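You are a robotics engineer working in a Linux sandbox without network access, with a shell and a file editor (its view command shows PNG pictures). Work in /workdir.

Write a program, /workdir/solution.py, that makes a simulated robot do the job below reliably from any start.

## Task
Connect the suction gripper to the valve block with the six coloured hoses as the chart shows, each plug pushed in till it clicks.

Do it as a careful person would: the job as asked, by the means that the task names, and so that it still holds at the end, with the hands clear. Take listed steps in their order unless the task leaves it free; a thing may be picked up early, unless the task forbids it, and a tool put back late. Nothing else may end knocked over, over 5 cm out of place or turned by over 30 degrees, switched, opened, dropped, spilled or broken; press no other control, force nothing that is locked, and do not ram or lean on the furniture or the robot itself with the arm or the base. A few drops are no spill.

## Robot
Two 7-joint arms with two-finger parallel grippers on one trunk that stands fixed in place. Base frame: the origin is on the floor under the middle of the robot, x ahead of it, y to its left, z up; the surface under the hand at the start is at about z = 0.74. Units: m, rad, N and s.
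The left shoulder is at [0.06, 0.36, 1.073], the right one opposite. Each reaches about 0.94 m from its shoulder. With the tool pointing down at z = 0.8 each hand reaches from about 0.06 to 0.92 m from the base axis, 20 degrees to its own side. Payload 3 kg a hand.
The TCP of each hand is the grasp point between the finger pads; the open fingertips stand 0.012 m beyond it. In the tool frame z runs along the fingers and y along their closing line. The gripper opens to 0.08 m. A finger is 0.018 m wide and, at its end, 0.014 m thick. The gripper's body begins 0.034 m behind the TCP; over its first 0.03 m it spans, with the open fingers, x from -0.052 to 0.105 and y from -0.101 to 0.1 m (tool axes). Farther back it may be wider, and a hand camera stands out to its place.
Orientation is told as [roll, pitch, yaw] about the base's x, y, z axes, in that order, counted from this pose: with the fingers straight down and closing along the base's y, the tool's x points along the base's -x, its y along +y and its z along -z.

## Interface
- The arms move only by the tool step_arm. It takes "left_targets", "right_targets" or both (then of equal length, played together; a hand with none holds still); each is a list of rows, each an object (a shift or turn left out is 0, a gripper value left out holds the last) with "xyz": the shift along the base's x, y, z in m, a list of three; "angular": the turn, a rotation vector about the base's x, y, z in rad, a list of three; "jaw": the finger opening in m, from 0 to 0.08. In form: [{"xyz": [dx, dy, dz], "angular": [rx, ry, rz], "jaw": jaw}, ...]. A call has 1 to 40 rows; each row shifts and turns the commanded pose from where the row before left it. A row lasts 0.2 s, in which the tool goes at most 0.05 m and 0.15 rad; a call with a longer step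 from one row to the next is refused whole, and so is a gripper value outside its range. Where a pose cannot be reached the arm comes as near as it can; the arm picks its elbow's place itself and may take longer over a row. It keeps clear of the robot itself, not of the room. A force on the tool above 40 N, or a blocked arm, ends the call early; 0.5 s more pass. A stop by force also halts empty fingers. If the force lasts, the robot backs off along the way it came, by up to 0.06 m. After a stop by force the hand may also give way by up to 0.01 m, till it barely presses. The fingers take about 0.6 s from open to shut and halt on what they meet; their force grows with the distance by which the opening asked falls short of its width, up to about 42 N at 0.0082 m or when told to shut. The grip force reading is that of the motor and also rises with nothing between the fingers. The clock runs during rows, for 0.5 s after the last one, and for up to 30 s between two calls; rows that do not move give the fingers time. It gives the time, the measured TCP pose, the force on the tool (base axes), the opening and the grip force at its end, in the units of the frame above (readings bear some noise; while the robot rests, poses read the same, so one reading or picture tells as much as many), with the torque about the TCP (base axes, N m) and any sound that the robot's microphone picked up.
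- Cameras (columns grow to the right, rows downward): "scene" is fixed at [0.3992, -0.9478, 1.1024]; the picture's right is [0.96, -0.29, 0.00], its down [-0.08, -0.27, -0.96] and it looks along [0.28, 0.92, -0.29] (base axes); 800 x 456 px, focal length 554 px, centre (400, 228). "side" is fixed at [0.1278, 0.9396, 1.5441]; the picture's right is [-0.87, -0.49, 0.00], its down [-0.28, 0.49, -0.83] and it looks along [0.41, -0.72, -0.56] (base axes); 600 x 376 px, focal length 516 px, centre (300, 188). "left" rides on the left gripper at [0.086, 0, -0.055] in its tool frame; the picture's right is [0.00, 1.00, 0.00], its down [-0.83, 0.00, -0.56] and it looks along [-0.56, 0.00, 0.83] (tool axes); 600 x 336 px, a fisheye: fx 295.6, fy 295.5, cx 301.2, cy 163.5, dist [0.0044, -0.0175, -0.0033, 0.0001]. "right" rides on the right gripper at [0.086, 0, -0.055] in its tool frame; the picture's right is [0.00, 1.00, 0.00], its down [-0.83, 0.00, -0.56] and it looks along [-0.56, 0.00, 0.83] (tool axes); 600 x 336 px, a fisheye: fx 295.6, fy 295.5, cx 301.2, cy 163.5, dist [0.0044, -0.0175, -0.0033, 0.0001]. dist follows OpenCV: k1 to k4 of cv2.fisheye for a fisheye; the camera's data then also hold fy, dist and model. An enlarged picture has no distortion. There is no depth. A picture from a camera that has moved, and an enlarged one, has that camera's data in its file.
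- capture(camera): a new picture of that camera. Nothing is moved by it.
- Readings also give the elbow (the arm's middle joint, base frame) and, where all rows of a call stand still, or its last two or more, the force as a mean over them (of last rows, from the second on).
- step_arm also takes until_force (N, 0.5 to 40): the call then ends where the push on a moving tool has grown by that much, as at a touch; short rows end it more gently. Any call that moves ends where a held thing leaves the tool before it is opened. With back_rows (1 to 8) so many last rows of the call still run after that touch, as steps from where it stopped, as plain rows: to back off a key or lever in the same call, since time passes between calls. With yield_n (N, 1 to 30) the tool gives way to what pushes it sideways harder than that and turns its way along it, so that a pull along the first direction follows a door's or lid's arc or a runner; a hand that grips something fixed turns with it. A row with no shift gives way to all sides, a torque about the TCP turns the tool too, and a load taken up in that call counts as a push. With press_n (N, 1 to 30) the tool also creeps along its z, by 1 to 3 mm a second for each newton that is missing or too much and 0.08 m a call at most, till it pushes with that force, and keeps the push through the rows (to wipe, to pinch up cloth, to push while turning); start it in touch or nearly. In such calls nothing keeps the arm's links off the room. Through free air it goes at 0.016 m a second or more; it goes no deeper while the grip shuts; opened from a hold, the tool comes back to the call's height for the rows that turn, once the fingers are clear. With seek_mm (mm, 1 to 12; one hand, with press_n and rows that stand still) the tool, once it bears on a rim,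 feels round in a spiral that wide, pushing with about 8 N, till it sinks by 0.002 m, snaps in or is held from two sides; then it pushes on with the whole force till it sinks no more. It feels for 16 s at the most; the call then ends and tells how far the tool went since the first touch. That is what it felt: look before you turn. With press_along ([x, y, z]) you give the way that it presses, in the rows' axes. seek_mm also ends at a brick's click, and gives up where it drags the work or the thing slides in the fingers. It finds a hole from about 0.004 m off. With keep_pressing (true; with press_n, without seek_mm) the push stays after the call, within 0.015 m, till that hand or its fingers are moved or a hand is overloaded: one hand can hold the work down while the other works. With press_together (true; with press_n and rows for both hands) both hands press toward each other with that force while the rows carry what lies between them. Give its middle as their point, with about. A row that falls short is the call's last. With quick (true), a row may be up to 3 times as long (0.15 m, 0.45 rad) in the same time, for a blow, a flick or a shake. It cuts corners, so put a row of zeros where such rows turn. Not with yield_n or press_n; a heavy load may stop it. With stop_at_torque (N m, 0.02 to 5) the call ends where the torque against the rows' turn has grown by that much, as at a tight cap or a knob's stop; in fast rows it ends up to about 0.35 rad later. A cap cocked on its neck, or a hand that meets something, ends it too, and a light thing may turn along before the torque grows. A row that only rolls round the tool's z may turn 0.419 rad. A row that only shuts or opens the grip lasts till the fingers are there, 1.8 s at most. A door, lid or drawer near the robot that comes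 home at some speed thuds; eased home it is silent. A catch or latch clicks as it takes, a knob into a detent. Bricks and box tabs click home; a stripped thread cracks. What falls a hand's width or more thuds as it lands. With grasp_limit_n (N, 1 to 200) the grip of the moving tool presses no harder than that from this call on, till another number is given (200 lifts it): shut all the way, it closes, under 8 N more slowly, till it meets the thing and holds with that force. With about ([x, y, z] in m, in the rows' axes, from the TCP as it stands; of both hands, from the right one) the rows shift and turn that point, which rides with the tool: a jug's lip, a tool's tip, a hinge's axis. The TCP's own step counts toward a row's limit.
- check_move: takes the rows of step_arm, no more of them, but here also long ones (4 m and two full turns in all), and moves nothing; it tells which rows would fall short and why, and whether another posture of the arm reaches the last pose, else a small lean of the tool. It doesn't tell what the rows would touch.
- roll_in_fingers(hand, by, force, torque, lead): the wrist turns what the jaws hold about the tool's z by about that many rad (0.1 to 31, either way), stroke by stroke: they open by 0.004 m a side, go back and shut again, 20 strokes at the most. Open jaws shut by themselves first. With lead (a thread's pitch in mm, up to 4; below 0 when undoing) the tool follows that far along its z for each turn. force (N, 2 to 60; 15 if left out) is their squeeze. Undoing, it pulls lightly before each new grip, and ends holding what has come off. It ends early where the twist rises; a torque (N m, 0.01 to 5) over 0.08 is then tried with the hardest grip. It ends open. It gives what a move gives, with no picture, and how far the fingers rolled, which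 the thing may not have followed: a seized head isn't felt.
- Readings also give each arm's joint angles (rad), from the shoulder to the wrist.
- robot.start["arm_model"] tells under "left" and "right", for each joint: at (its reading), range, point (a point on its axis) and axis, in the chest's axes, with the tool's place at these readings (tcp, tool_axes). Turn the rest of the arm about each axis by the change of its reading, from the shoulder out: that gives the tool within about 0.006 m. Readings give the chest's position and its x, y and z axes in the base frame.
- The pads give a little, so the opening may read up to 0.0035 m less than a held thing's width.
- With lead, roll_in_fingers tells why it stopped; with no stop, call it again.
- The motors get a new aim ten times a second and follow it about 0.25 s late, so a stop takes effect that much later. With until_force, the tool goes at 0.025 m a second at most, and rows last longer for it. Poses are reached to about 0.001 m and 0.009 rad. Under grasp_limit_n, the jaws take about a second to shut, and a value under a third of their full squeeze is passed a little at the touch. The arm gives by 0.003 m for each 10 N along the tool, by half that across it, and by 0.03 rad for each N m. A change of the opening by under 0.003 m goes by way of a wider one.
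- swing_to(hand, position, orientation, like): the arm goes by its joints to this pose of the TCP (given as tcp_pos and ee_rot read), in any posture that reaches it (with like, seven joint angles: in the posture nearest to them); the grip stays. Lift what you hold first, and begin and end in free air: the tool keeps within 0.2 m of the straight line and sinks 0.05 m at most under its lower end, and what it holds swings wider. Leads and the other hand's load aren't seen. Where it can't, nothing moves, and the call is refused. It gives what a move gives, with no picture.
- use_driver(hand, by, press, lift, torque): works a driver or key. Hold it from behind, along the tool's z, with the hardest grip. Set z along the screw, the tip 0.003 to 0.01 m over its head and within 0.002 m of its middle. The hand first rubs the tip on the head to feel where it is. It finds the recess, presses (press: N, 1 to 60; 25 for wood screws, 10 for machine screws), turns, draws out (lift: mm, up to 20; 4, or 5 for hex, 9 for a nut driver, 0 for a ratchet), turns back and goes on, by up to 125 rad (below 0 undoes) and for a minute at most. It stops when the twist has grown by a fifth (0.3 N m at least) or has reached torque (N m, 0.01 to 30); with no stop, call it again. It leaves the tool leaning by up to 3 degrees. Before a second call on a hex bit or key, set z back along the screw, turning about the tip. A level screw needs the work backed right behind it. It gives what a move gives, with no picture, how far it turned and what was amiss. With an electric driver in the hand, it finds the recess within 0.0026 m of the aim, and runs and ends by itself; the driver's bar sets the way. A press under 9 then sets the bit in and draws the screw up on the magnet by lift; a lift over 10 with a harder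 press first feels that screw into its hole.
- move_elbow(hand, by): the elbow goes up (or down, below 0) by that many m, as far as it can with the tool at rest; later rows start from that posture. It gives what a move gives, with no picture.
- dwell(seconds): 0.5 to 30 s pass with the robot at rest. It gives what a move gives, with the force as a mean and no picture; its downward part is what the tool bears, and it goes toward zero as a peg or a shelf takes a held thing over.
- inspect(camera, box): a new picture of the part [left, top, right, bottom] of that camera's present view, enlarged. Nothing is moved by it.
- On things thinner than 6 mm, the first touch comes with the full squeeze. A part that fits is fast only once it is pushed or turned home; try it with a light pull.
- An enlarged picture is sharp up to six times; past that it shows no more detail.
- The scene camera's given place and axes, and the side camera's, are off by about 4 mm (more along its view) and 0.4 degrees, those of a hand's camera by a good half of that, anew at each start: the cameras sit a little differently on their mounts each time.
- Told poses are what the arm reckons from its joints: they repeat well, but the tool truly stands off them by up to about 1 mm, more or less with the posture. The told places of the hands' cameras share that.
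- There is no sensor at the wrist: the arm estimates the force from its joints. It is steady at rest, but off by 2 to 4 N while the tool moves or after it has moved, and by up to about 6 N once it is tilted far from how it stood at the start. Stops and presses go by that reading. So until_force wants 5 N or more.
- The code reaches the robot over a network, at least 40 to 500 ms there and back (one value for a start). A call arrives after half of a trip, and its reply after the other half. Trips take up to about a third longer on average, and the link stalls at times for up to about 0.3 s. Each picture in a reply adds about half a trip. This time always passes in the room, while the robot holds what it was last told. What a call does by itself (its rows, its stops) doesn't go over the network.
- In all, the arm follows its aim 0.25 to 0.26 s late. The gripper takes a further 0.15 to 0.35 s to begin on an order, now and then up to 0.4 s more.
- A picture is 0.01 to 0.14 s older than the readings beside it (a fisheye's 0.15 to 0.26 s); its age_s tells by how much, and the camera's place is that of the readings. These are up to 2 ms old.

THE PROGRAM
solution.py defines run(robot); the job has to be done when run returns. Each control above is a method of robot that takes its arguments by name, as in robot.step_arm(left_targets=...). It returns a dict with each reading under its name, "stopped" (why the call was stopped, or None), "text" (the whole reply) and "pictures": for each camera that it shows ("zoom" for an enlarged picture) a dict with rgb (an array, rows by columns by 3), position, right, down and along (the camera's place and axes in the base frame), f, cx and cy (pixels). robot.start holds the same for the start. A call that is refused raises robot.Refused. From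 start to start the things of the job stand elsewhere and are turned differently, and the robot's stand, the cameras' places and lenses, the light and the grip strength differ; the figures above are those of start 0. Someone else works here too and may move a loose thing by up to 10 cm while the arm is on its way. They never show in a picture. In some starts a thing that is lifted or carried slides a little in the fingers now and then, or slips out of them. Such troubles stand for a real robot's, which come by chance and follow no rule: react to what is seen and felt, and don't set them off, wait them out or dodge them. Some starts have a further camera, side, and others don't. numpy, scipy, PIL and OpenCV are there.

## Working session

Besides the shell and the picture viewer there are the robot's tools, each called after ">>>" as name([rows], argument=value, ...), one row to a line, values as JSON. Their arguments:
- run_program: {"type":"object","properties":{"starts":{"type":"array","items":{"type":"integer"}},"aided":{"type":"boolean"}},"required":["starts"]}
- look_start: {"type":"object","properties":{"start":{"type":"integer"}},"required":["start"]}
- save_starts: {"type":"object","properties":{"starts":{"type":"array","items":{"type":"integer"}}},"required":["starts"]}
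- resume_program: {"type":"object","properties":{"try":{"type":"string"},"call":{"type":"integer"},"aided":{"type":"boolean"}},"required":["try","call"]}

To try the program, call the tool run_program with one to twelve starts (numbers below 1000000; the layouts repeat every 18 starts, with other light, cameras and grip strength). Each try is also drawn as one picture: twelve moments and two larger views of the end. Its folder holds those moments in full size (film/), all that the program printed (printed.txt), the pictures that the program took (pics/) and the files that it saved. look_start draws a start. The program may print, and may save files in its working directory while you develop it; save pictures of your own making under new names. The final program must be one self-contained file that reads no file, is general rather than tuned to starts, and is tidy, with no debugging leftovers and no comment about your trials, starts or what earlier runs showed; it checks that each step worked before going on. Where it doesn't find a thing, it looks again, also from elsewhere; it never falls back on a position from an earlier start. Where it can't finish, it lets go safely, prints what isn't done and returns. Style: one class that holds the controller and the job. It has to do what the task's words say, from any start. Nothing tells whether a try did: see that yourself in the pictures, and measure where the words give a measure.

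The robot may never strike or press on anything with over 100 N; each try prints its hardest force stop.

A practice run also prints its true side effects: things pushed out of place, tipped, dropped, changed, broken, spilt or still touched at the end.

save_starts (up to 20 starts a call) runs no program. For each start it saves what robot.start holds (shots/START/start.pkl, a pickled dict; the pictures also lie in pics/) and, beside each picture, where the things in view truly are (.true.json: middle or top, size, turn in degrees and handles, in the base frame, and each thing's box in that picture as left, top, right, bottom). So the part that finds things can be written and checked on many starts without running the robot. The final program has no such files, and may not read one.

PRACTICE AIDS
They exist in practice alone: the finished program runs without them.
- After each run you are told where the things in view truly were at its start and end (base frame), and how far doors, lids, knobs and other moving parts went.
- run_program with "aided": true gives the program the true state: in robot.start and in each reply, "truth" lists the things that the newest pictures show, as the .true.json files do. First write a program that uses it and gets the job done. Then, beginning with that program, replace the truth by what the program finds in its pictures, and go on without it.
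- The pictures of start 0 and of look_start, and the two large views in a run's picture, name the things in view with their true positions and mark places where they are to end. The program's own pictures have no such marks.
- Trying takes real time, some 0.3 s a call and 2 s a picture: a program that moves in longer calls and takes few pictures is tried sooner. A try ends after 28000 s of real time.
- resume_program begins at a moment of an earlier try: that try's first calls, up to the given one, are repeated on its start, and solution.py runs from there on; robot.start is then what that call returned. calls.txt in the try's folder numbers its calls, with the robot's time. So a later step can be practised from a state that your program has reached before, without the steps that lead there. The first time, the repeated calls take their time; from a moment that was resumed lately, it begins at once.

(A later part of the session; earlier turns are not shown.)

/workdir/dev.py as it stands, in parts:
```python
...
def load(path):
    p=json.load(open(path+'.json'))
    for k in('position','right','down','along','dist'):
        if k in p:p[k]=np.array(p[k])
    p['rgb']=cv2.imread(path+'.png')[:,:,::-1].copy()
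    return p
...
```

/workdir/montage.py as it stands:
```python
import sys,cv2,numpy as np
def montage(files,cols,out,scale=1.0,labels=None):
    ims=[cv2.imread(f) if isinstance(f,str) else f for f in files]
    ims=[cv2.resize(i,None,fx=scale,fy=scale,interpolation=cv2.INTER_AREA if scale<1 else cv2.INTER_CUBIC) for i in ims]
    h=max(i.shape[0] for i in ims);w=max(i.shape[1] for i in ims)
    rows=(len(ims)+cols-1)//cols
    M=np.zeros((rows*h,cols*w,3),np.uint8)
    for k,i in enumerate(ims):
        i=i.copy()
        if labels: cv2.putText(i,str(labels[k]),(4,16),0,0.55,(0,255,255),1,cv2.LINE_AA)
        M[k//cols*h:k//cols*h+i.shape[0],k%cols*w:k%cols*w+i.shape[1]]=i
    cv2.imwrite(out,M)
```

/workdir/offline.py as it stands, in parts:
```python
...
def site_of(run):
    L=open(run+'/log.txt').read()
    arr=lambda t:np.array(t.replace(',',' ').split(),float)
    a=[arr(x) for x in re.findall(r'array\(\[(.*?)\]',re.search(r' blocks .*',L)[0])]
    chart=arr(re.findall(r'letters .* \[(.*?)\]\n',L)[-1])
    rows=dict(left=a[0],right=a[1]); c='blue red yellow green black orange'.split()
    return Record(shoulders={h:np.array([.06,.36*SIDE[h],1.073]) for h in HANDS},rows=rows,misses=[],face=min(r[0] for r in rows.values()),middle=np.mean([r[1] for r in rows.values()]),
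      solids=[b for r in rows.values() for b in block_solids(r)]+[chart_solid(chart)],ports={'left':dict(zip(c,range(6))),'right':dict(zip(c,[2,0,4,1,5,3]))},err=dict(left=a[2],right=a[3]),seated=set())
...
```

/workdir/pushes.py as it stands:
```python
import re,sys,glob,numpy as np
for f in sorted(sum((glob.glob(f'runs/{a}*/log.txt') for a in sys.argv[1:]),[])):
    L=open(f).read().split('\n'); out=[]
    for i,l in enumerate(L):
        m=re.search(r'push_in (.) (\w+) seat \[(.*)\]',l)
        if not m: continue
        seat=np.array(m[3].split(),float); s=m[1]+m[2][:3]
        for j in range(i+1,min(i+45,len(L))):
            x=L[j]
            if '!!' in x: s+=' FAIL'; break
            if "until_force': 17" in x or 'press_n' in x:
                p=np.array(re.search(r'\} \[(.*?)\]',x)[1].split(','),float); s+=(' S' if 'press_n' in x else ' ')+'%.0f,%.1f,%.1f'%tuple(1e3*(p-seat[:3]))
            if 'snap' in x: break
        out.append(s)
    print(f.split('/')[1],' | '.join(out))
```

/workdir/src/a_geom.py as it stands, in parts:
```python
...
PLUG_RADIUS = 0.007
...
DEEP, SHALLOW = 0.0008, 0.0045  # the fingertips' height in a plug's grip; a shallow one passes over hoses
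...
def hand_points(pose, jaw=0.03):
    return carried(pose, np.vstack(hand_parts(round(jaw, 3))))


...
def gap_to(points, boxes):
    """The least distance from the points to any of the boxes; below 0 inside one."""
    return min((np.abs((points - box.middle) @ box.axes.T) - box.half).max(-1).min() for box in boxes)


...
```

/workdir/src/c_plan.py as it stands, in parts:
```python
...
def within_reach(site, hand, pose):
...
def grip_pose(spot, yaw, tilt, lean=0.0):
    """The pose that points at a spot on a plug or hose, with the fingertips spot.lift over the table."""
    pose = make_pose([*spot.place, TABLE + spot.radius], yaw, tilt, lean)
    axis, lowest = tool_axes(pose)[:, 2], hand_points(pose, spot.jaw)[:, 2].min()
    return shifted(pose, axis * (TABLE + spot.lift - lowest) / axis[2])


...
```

View /workdir/v/a.png

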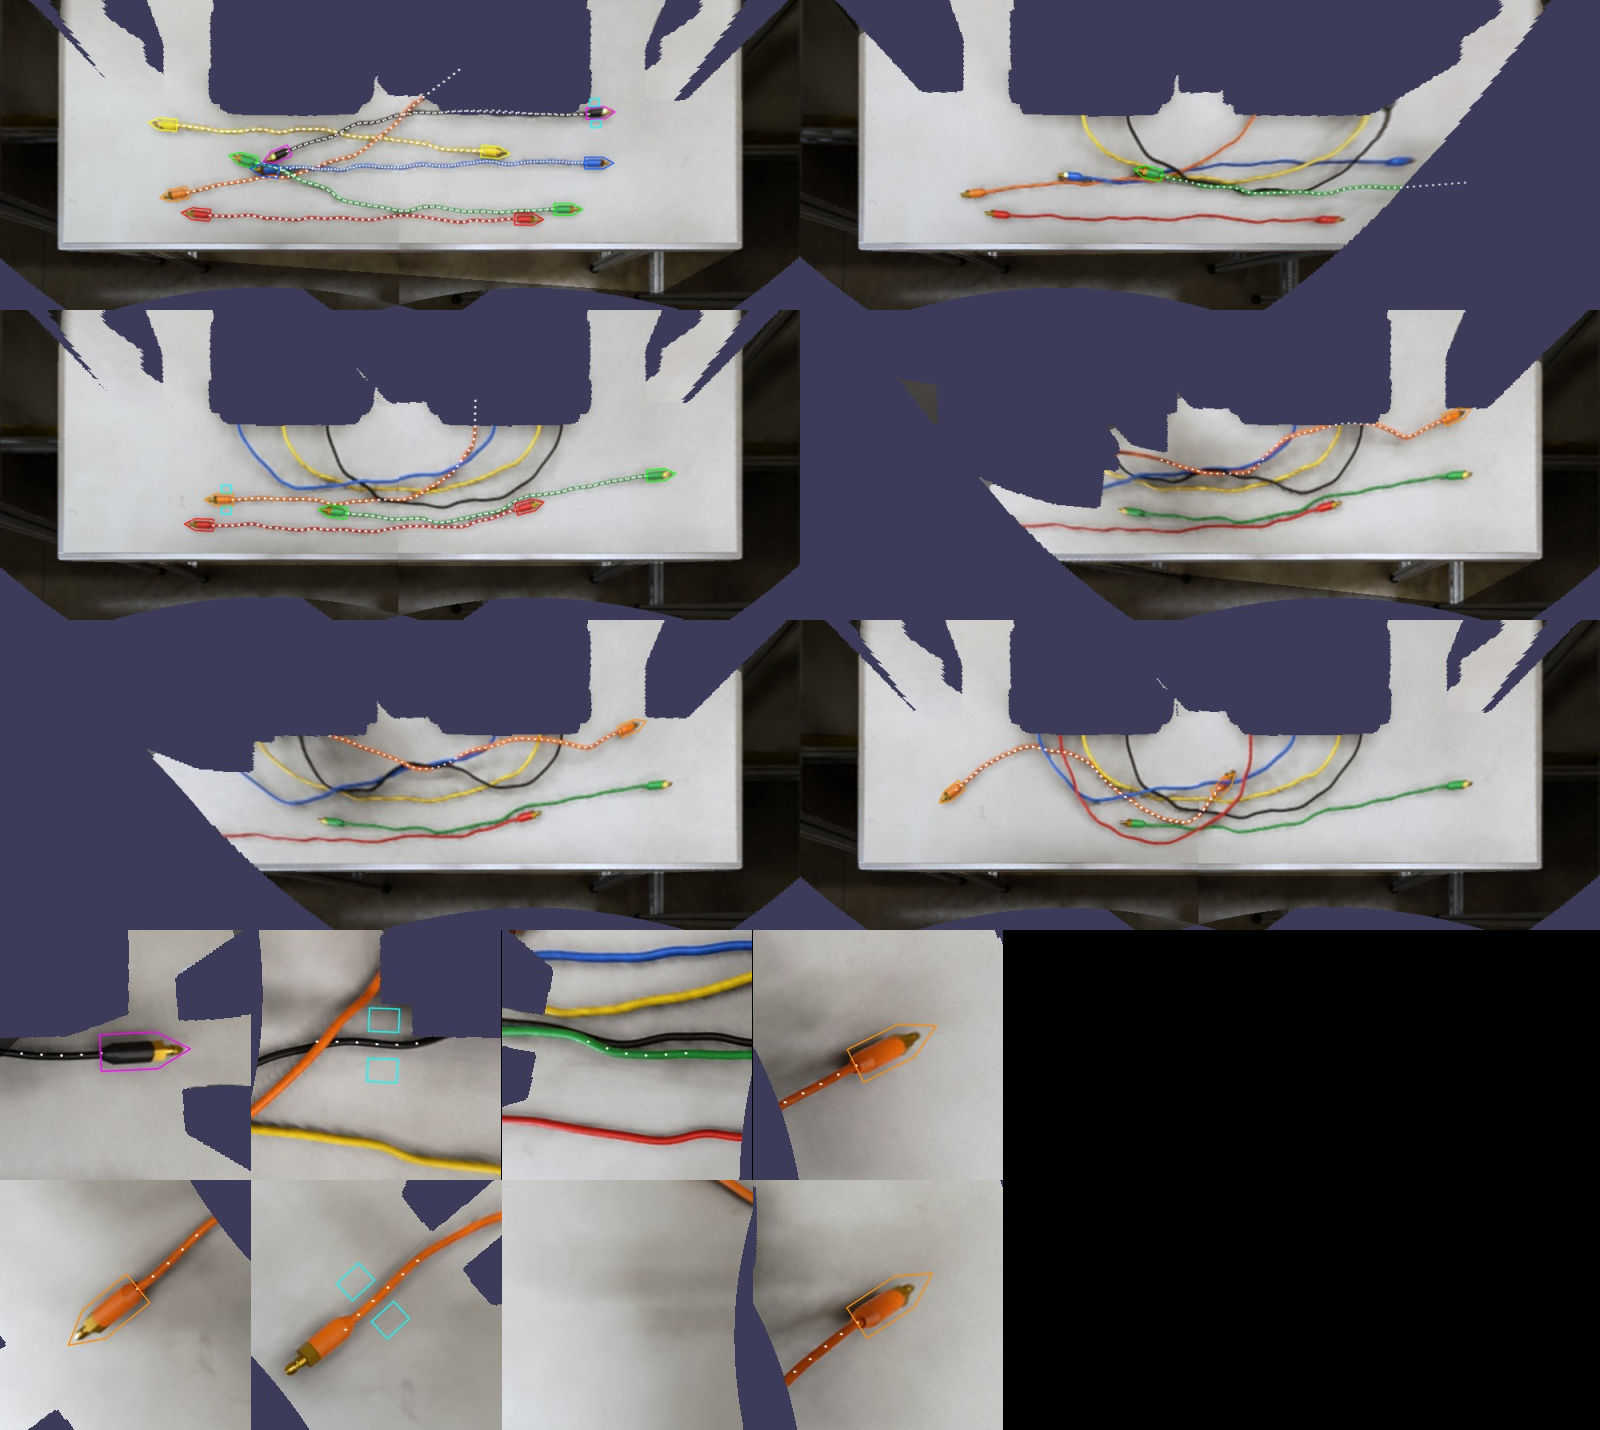

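```bash
cd /workdir && ./hl 009 5 0 999 | grep -v "drawing None" | cut -c1-150 | head -48; sed -i "s/'until_force': 17\"/'until_force': 23\"/; s/until_force': 17/until_force': 23/" pushes.py; python pushes.py 009 | sed 's/,[-0-9.]*,[-0-9.]*//g'; python -c "
import pickle,numpy as np
s=pickle.load(open('shots/0/start.pkl','rb'));m=s['arm_model']['right'];print(np.round(m['range'],2).tolist(),np.round(m['axis'][0],2))"; ls runs/009_start9/pics | grep png | sed -n 8,22p | tr '\n' ' '; grep -m8 "ends black" runs/009_start9/log.txt
```

```text
17 NEXT black call 15 m001
17 take l: black hose [.719 -.107 .754 1.598 -.2] d=.372 jaw=.013 c=4.29
29 close l None None m002
35 take r: black hose [.719 -.104 .754 -1.554 .2] d=.258 jaw=.013 c=5.83 > rh d=.258 c=4.69 m004
51 laying r: ([.654, -.293, .774, -1.571, .2 ,])
74 take r: black READY [.638 -.542 .755 -1.652 .26] c=.00 > rR c=.00 1.49 m006
95 put_down
95 laying r: ([.654, -.502, .775, -1.571, .26 ,])
113 NEXT orange call 55 m008
113 take l: orange READY [.7 .356 .755 1.534 .26] c=.00, r: orange SHALLOW [.624 -.236 .757 -1.591 .1] c=.40 > lR c=.00 1.47 m009 > rS c=.40 1.57 m010
175 NEXT yellow call 83 m011
175 take l: yellow READY [.653 .395 .755 1.676 .26] c=.00 > lR c=.00 1.15 m012
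192 drawing [.657 .522 .835 1.649 .26] 1.6
197 drawing [.656 .557 .835 1.626 .26] 2.02
197 take r: yellow hose [.688 -.031 .752 -1.438 0.] d=.048 jaw=.015 c=1.79 > rh d=.060 c=1.84 m014
213 laying r: ([.714, -.451, .772, -1.571, 0. ,]), l: ([.654, .063, .82 , 1.571, .26 ,])
232 drawing [.678 .119 .835 1.628 .26] .96
232 take r: yellow READY [.716 -.505 .755 -1.458 .26] c=.00 > rR c=.00 1.41 m016 | IN l | IN r
282 NEXT green call 128 m017
282 take r: green READY [.612 -.421 .755 -1.561 .26] c=.00, l: green SHALLOW [.574 .173 .757 1.361 .1] c=.40 > rR c=.00 1.48 m018
299 close l None 1.52 m019
304 drawing [.601 -.451 .835 -1.513 .26] 1.32
308 drawing [.593 -.49 .835 -1.517 .26] 1.32
308 take l: green SHALLOW [.564 .135 .757 1.455 .1] c=.40 > lS c=.40 1.5 m022 | IN l | IN r
359 NEXT red call 164 m023
359 take l: red READY [.554 .242 .755 1.57 .26] c=.00, r: red READY [.553 -.358 .755 -1.571 .26] c=.00 > lR c=.00 1.45 m024 > rR c=.00 1.5 m025 | IN l
418 NEXT black call 192 m026
418 take r: black READY [.652 -.464 .755 -1.45 .26] c=.00 > rR c=.00 1.45 m027
438 put_down
438 laying r: ([.614, -.502, .775, -1.571, .26 ,])
457 NEXT blue call 211 m029
457 take l: blue READY [.588 .22 .755 1.385 .26] c=.00 > lR c=.00 1.39 m030
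473 drawing [.617 .261 .835 1.65 .26] .97
478 drawing [.627 .309 .835 1.615 .26] 2.41
478 take r: blue READY [.663 -.315 .755 -1.29 .26] jaw=.025 c=.00 > rR c=.00 1.49 m032 | IN l | IN r
526 NEXT black call 243 m033
526 take r: black READY [.649 -.452 .755 -1.991 .26] c=.00 > rR c=.00 1.43 m034
543 drawing [.648 -.641 .835 -1.643 .26] 2.67
543 take l: black hose [.739 -.015 .752 .122 0.] d=.072 jaw=.017 c=1.89 > lh d=.066 c=1.86 m035
556 laying l: ([.654, .344, .772, 1.571, 0. ,]), r: ([.654, -.164, .82 , -1.571, .26 ,])
574 drawing [.651 -.204 .835 -1.564 .26] .92
574 take l: black READY [.649 .422 .755 1.502 .26] c=.00 > lR c=.00 1.39 m037 | IN l | IN r
621 check_ports
629 END wall 1327
009_start0 lbla 1 | rbla 1 | lyel 2 | ryel 1 | lblu 2 | rblu 2 | lgre 2 | rgre 1 | lred 2 | rred 1
009_start2 lbla 2 | rbla 1 | lyel 3 | ryel 1 | rblu 2 | lblu 3 | rred 1 | lred 2 | lgre 1 | rgre 2
009_start5 rora 2 | lora 3 | lyel 3 | ryel 1 | lgre 3 | rgre 4 | lred 4 | rred 3 | lblu 5 | rblu 4 | lbla 2 | rbla 4
009_start9 lyel 2 | ryel 2 | rora 1 | lora 4 | lblu 4 | rblu 3 | lgre 3 | rgre 2 | lred 2 | rred 2
[[-2.86, 2.86], [-1.73, 1.73], [-2.86, 2.86], [0.1, 3.04], [-2.86, 2.86], [-0.58, 3.12], [-3.65, 2.08]] [0. 0. 1.]
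007_right.png 009_left.png 010_right.png 013_right.png 014_zoom.png 016_left.png 017_right.png 020_left.png 021_right.png 024_left.png 025_right.png 029_left.png 040_right.png 043_right.png 068_left.png   18.0   ends black {}
  29.6   ends black {'l': (array([0.88 , 0.199]), 2.37), 'r': (array([ 0.849, -0.421]), 2.44)}
 112.5   ends black {}
 124.2   ends black {'l': (array([0.88 , 0.199]), 2.39), 'r': (array([ 0.85, -0.42]), 2.32)}
 187.7   ends black {}
 198.3   ends black {'l': (array([0.879, 0.199]), 2.36), 'r': (array([ 0.849, -0.42 ]), 2.34)}
 260.5   ends black {}
 269.7   ends black {'l': (array([0.88 , 0.199]), 2.37), 'r': (array([ 0.85, -0.42]), 2.36)}
```

```bash
cd /workdir && python -c "
from montage import montage
import cv2,numpy as np,glob
g=lambda s,n:glob.glob(f'runs/009_start{s}/'+n+'*')[0]
montage([g(0,'m009'),g(9,'m001'),g(5,'m001'),g(5,'m003')],2,'v/a.png',0.85)
"
```

```text
(no output)
```

View /workdir/v/a.png

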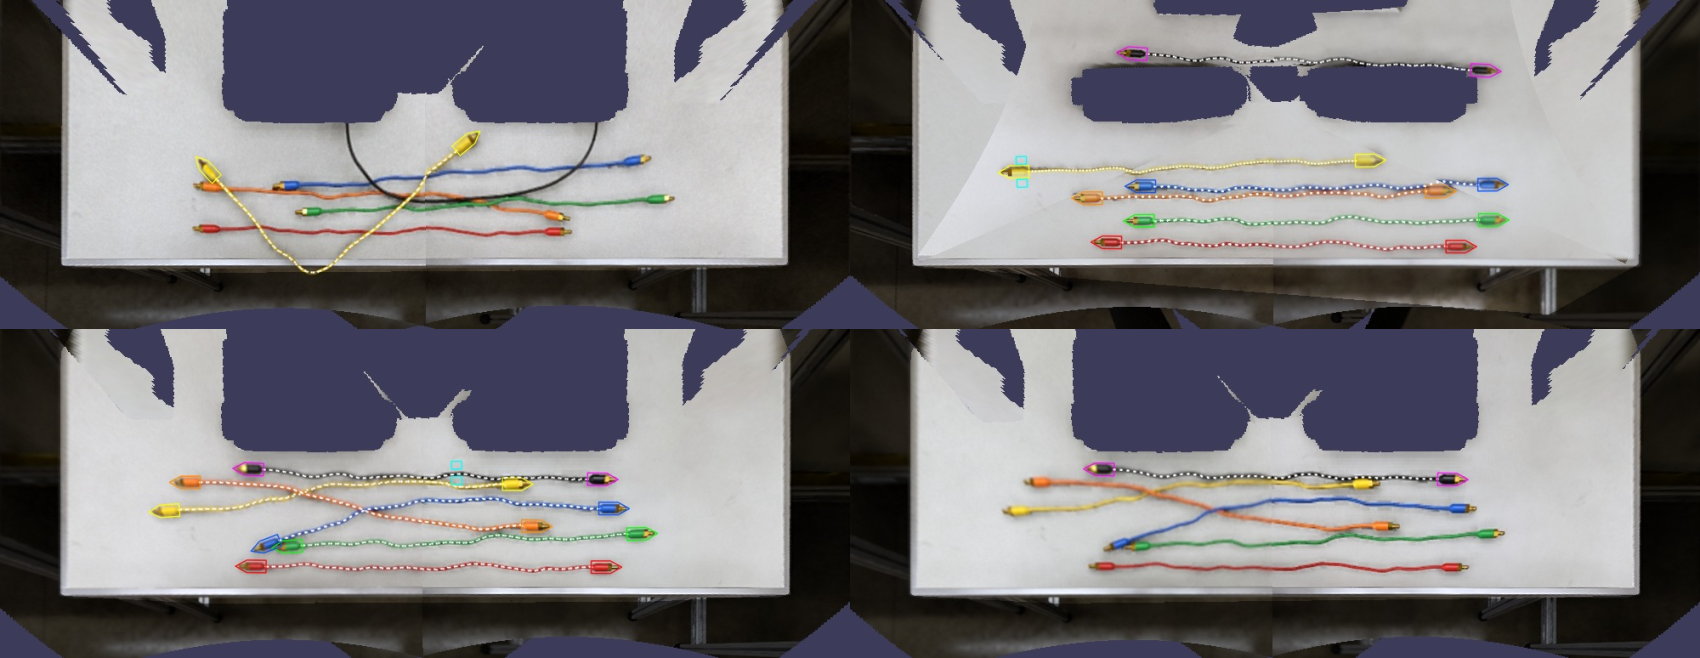

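```bash
cd /workdir
cat > t1.py <<'E'
exec(open('/workdir/offline.py').read())
site=site_of('runs/009_start9'); print(site.rows)
sp=Record(place=np.array([.8495,-.412]),heading=-1.62,jaw=.026,radius=PLUG_RADIUS,lift=DEEP)
for yaw in (-1.62,1.52):
  for sl in ((0,0),(.2,0),(-.2,0),(0,.1),(0,-.1),(0,.2),(0,-.2),(.2,.1),(.2,-.1),(.4,.1),(.4,-.1)):
    p=grip_pose(sp,yaw,*sl); print(yaw,sl,int(within_reach(site,'right',p)),[round(gap_to(hand_points(p,.026),[b])*1e3) for b in site.solids[3:6]],end=' | ')
  print()
E
python t1.py; grep -A3 -m3 "^  *9[0-4]\.[0-9]   ends\|^  *8[5-9]\.[0-9]   ends" runs/009_start5/log.txt | grep -v "#\|allow" | cut -c1-120;  python -c "
from montage import montage
import cv2,numpy as np,glob
g=lambda s,n:glob.glob(f'runs/009_start{s}/'+n+'*')[0]
montage([g(5,'m005'),g(5,'m007'),g(5,'m013'),g(5,'m026')],2,'v/a.png',0.85)
"
```

```text
{'left': array([0.774, 0.155, 0.005]), 'right': array([ 0.774, -0.256, -0.002])}
-1.62 (0, 0) 0 [-10, -16, -1] | -1.62 (0.2, 0) 0 [-16, -16, -1] | -1.62 (-0.2, 0) 0 [5, -17, -2] | -1.62 (0, 0.1) 1 [-10, -23, -1] | -1.62 (0, -0.1) 0 [-6, -11, -2] | -1.62 (0, 0.2) 1 [-10, -26, -1] | -1.62 (0, -0.2) 0 [-2, -4, -1] | -1.62 (0.2, 0.1) 1 [-22, -23, -1] | -1.62 (0.2, -0.1) 0 [-10, -10, -2] | -1.62 (0.4, 0.1) 1 [-22, -24, -2] | -1.62 (0.4, -0.1) 0 [-15, -20, -2] | 
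1.52 (0, 0) 0 [2, 10, -1] | 1.52 (0.2, 0) 0 [8, 22, -2] | 1.52 (-0.2, 0) 0 [-4, -7, -1] | 1.52 (0, 0.1) 0 [3, 9, -2] | 1.52 (0, -0.1) 1 [0, 9, -1] | 1.52 (0, 0.2) 0 [3, 9, -1] | 1.52 (0, -0.2) 1 [-3, 9, -1] | 1.52 (0.2, 0.1) 0 [12, 24, -1] | 1.52 (0.2, -0.1) 1 [7, 23, -2] | 1.52 (0.4, 0.1) 0 [20, 34, 0] | 1.52 (0.4, -0.1) 1 [18, 32, -2] | 
```

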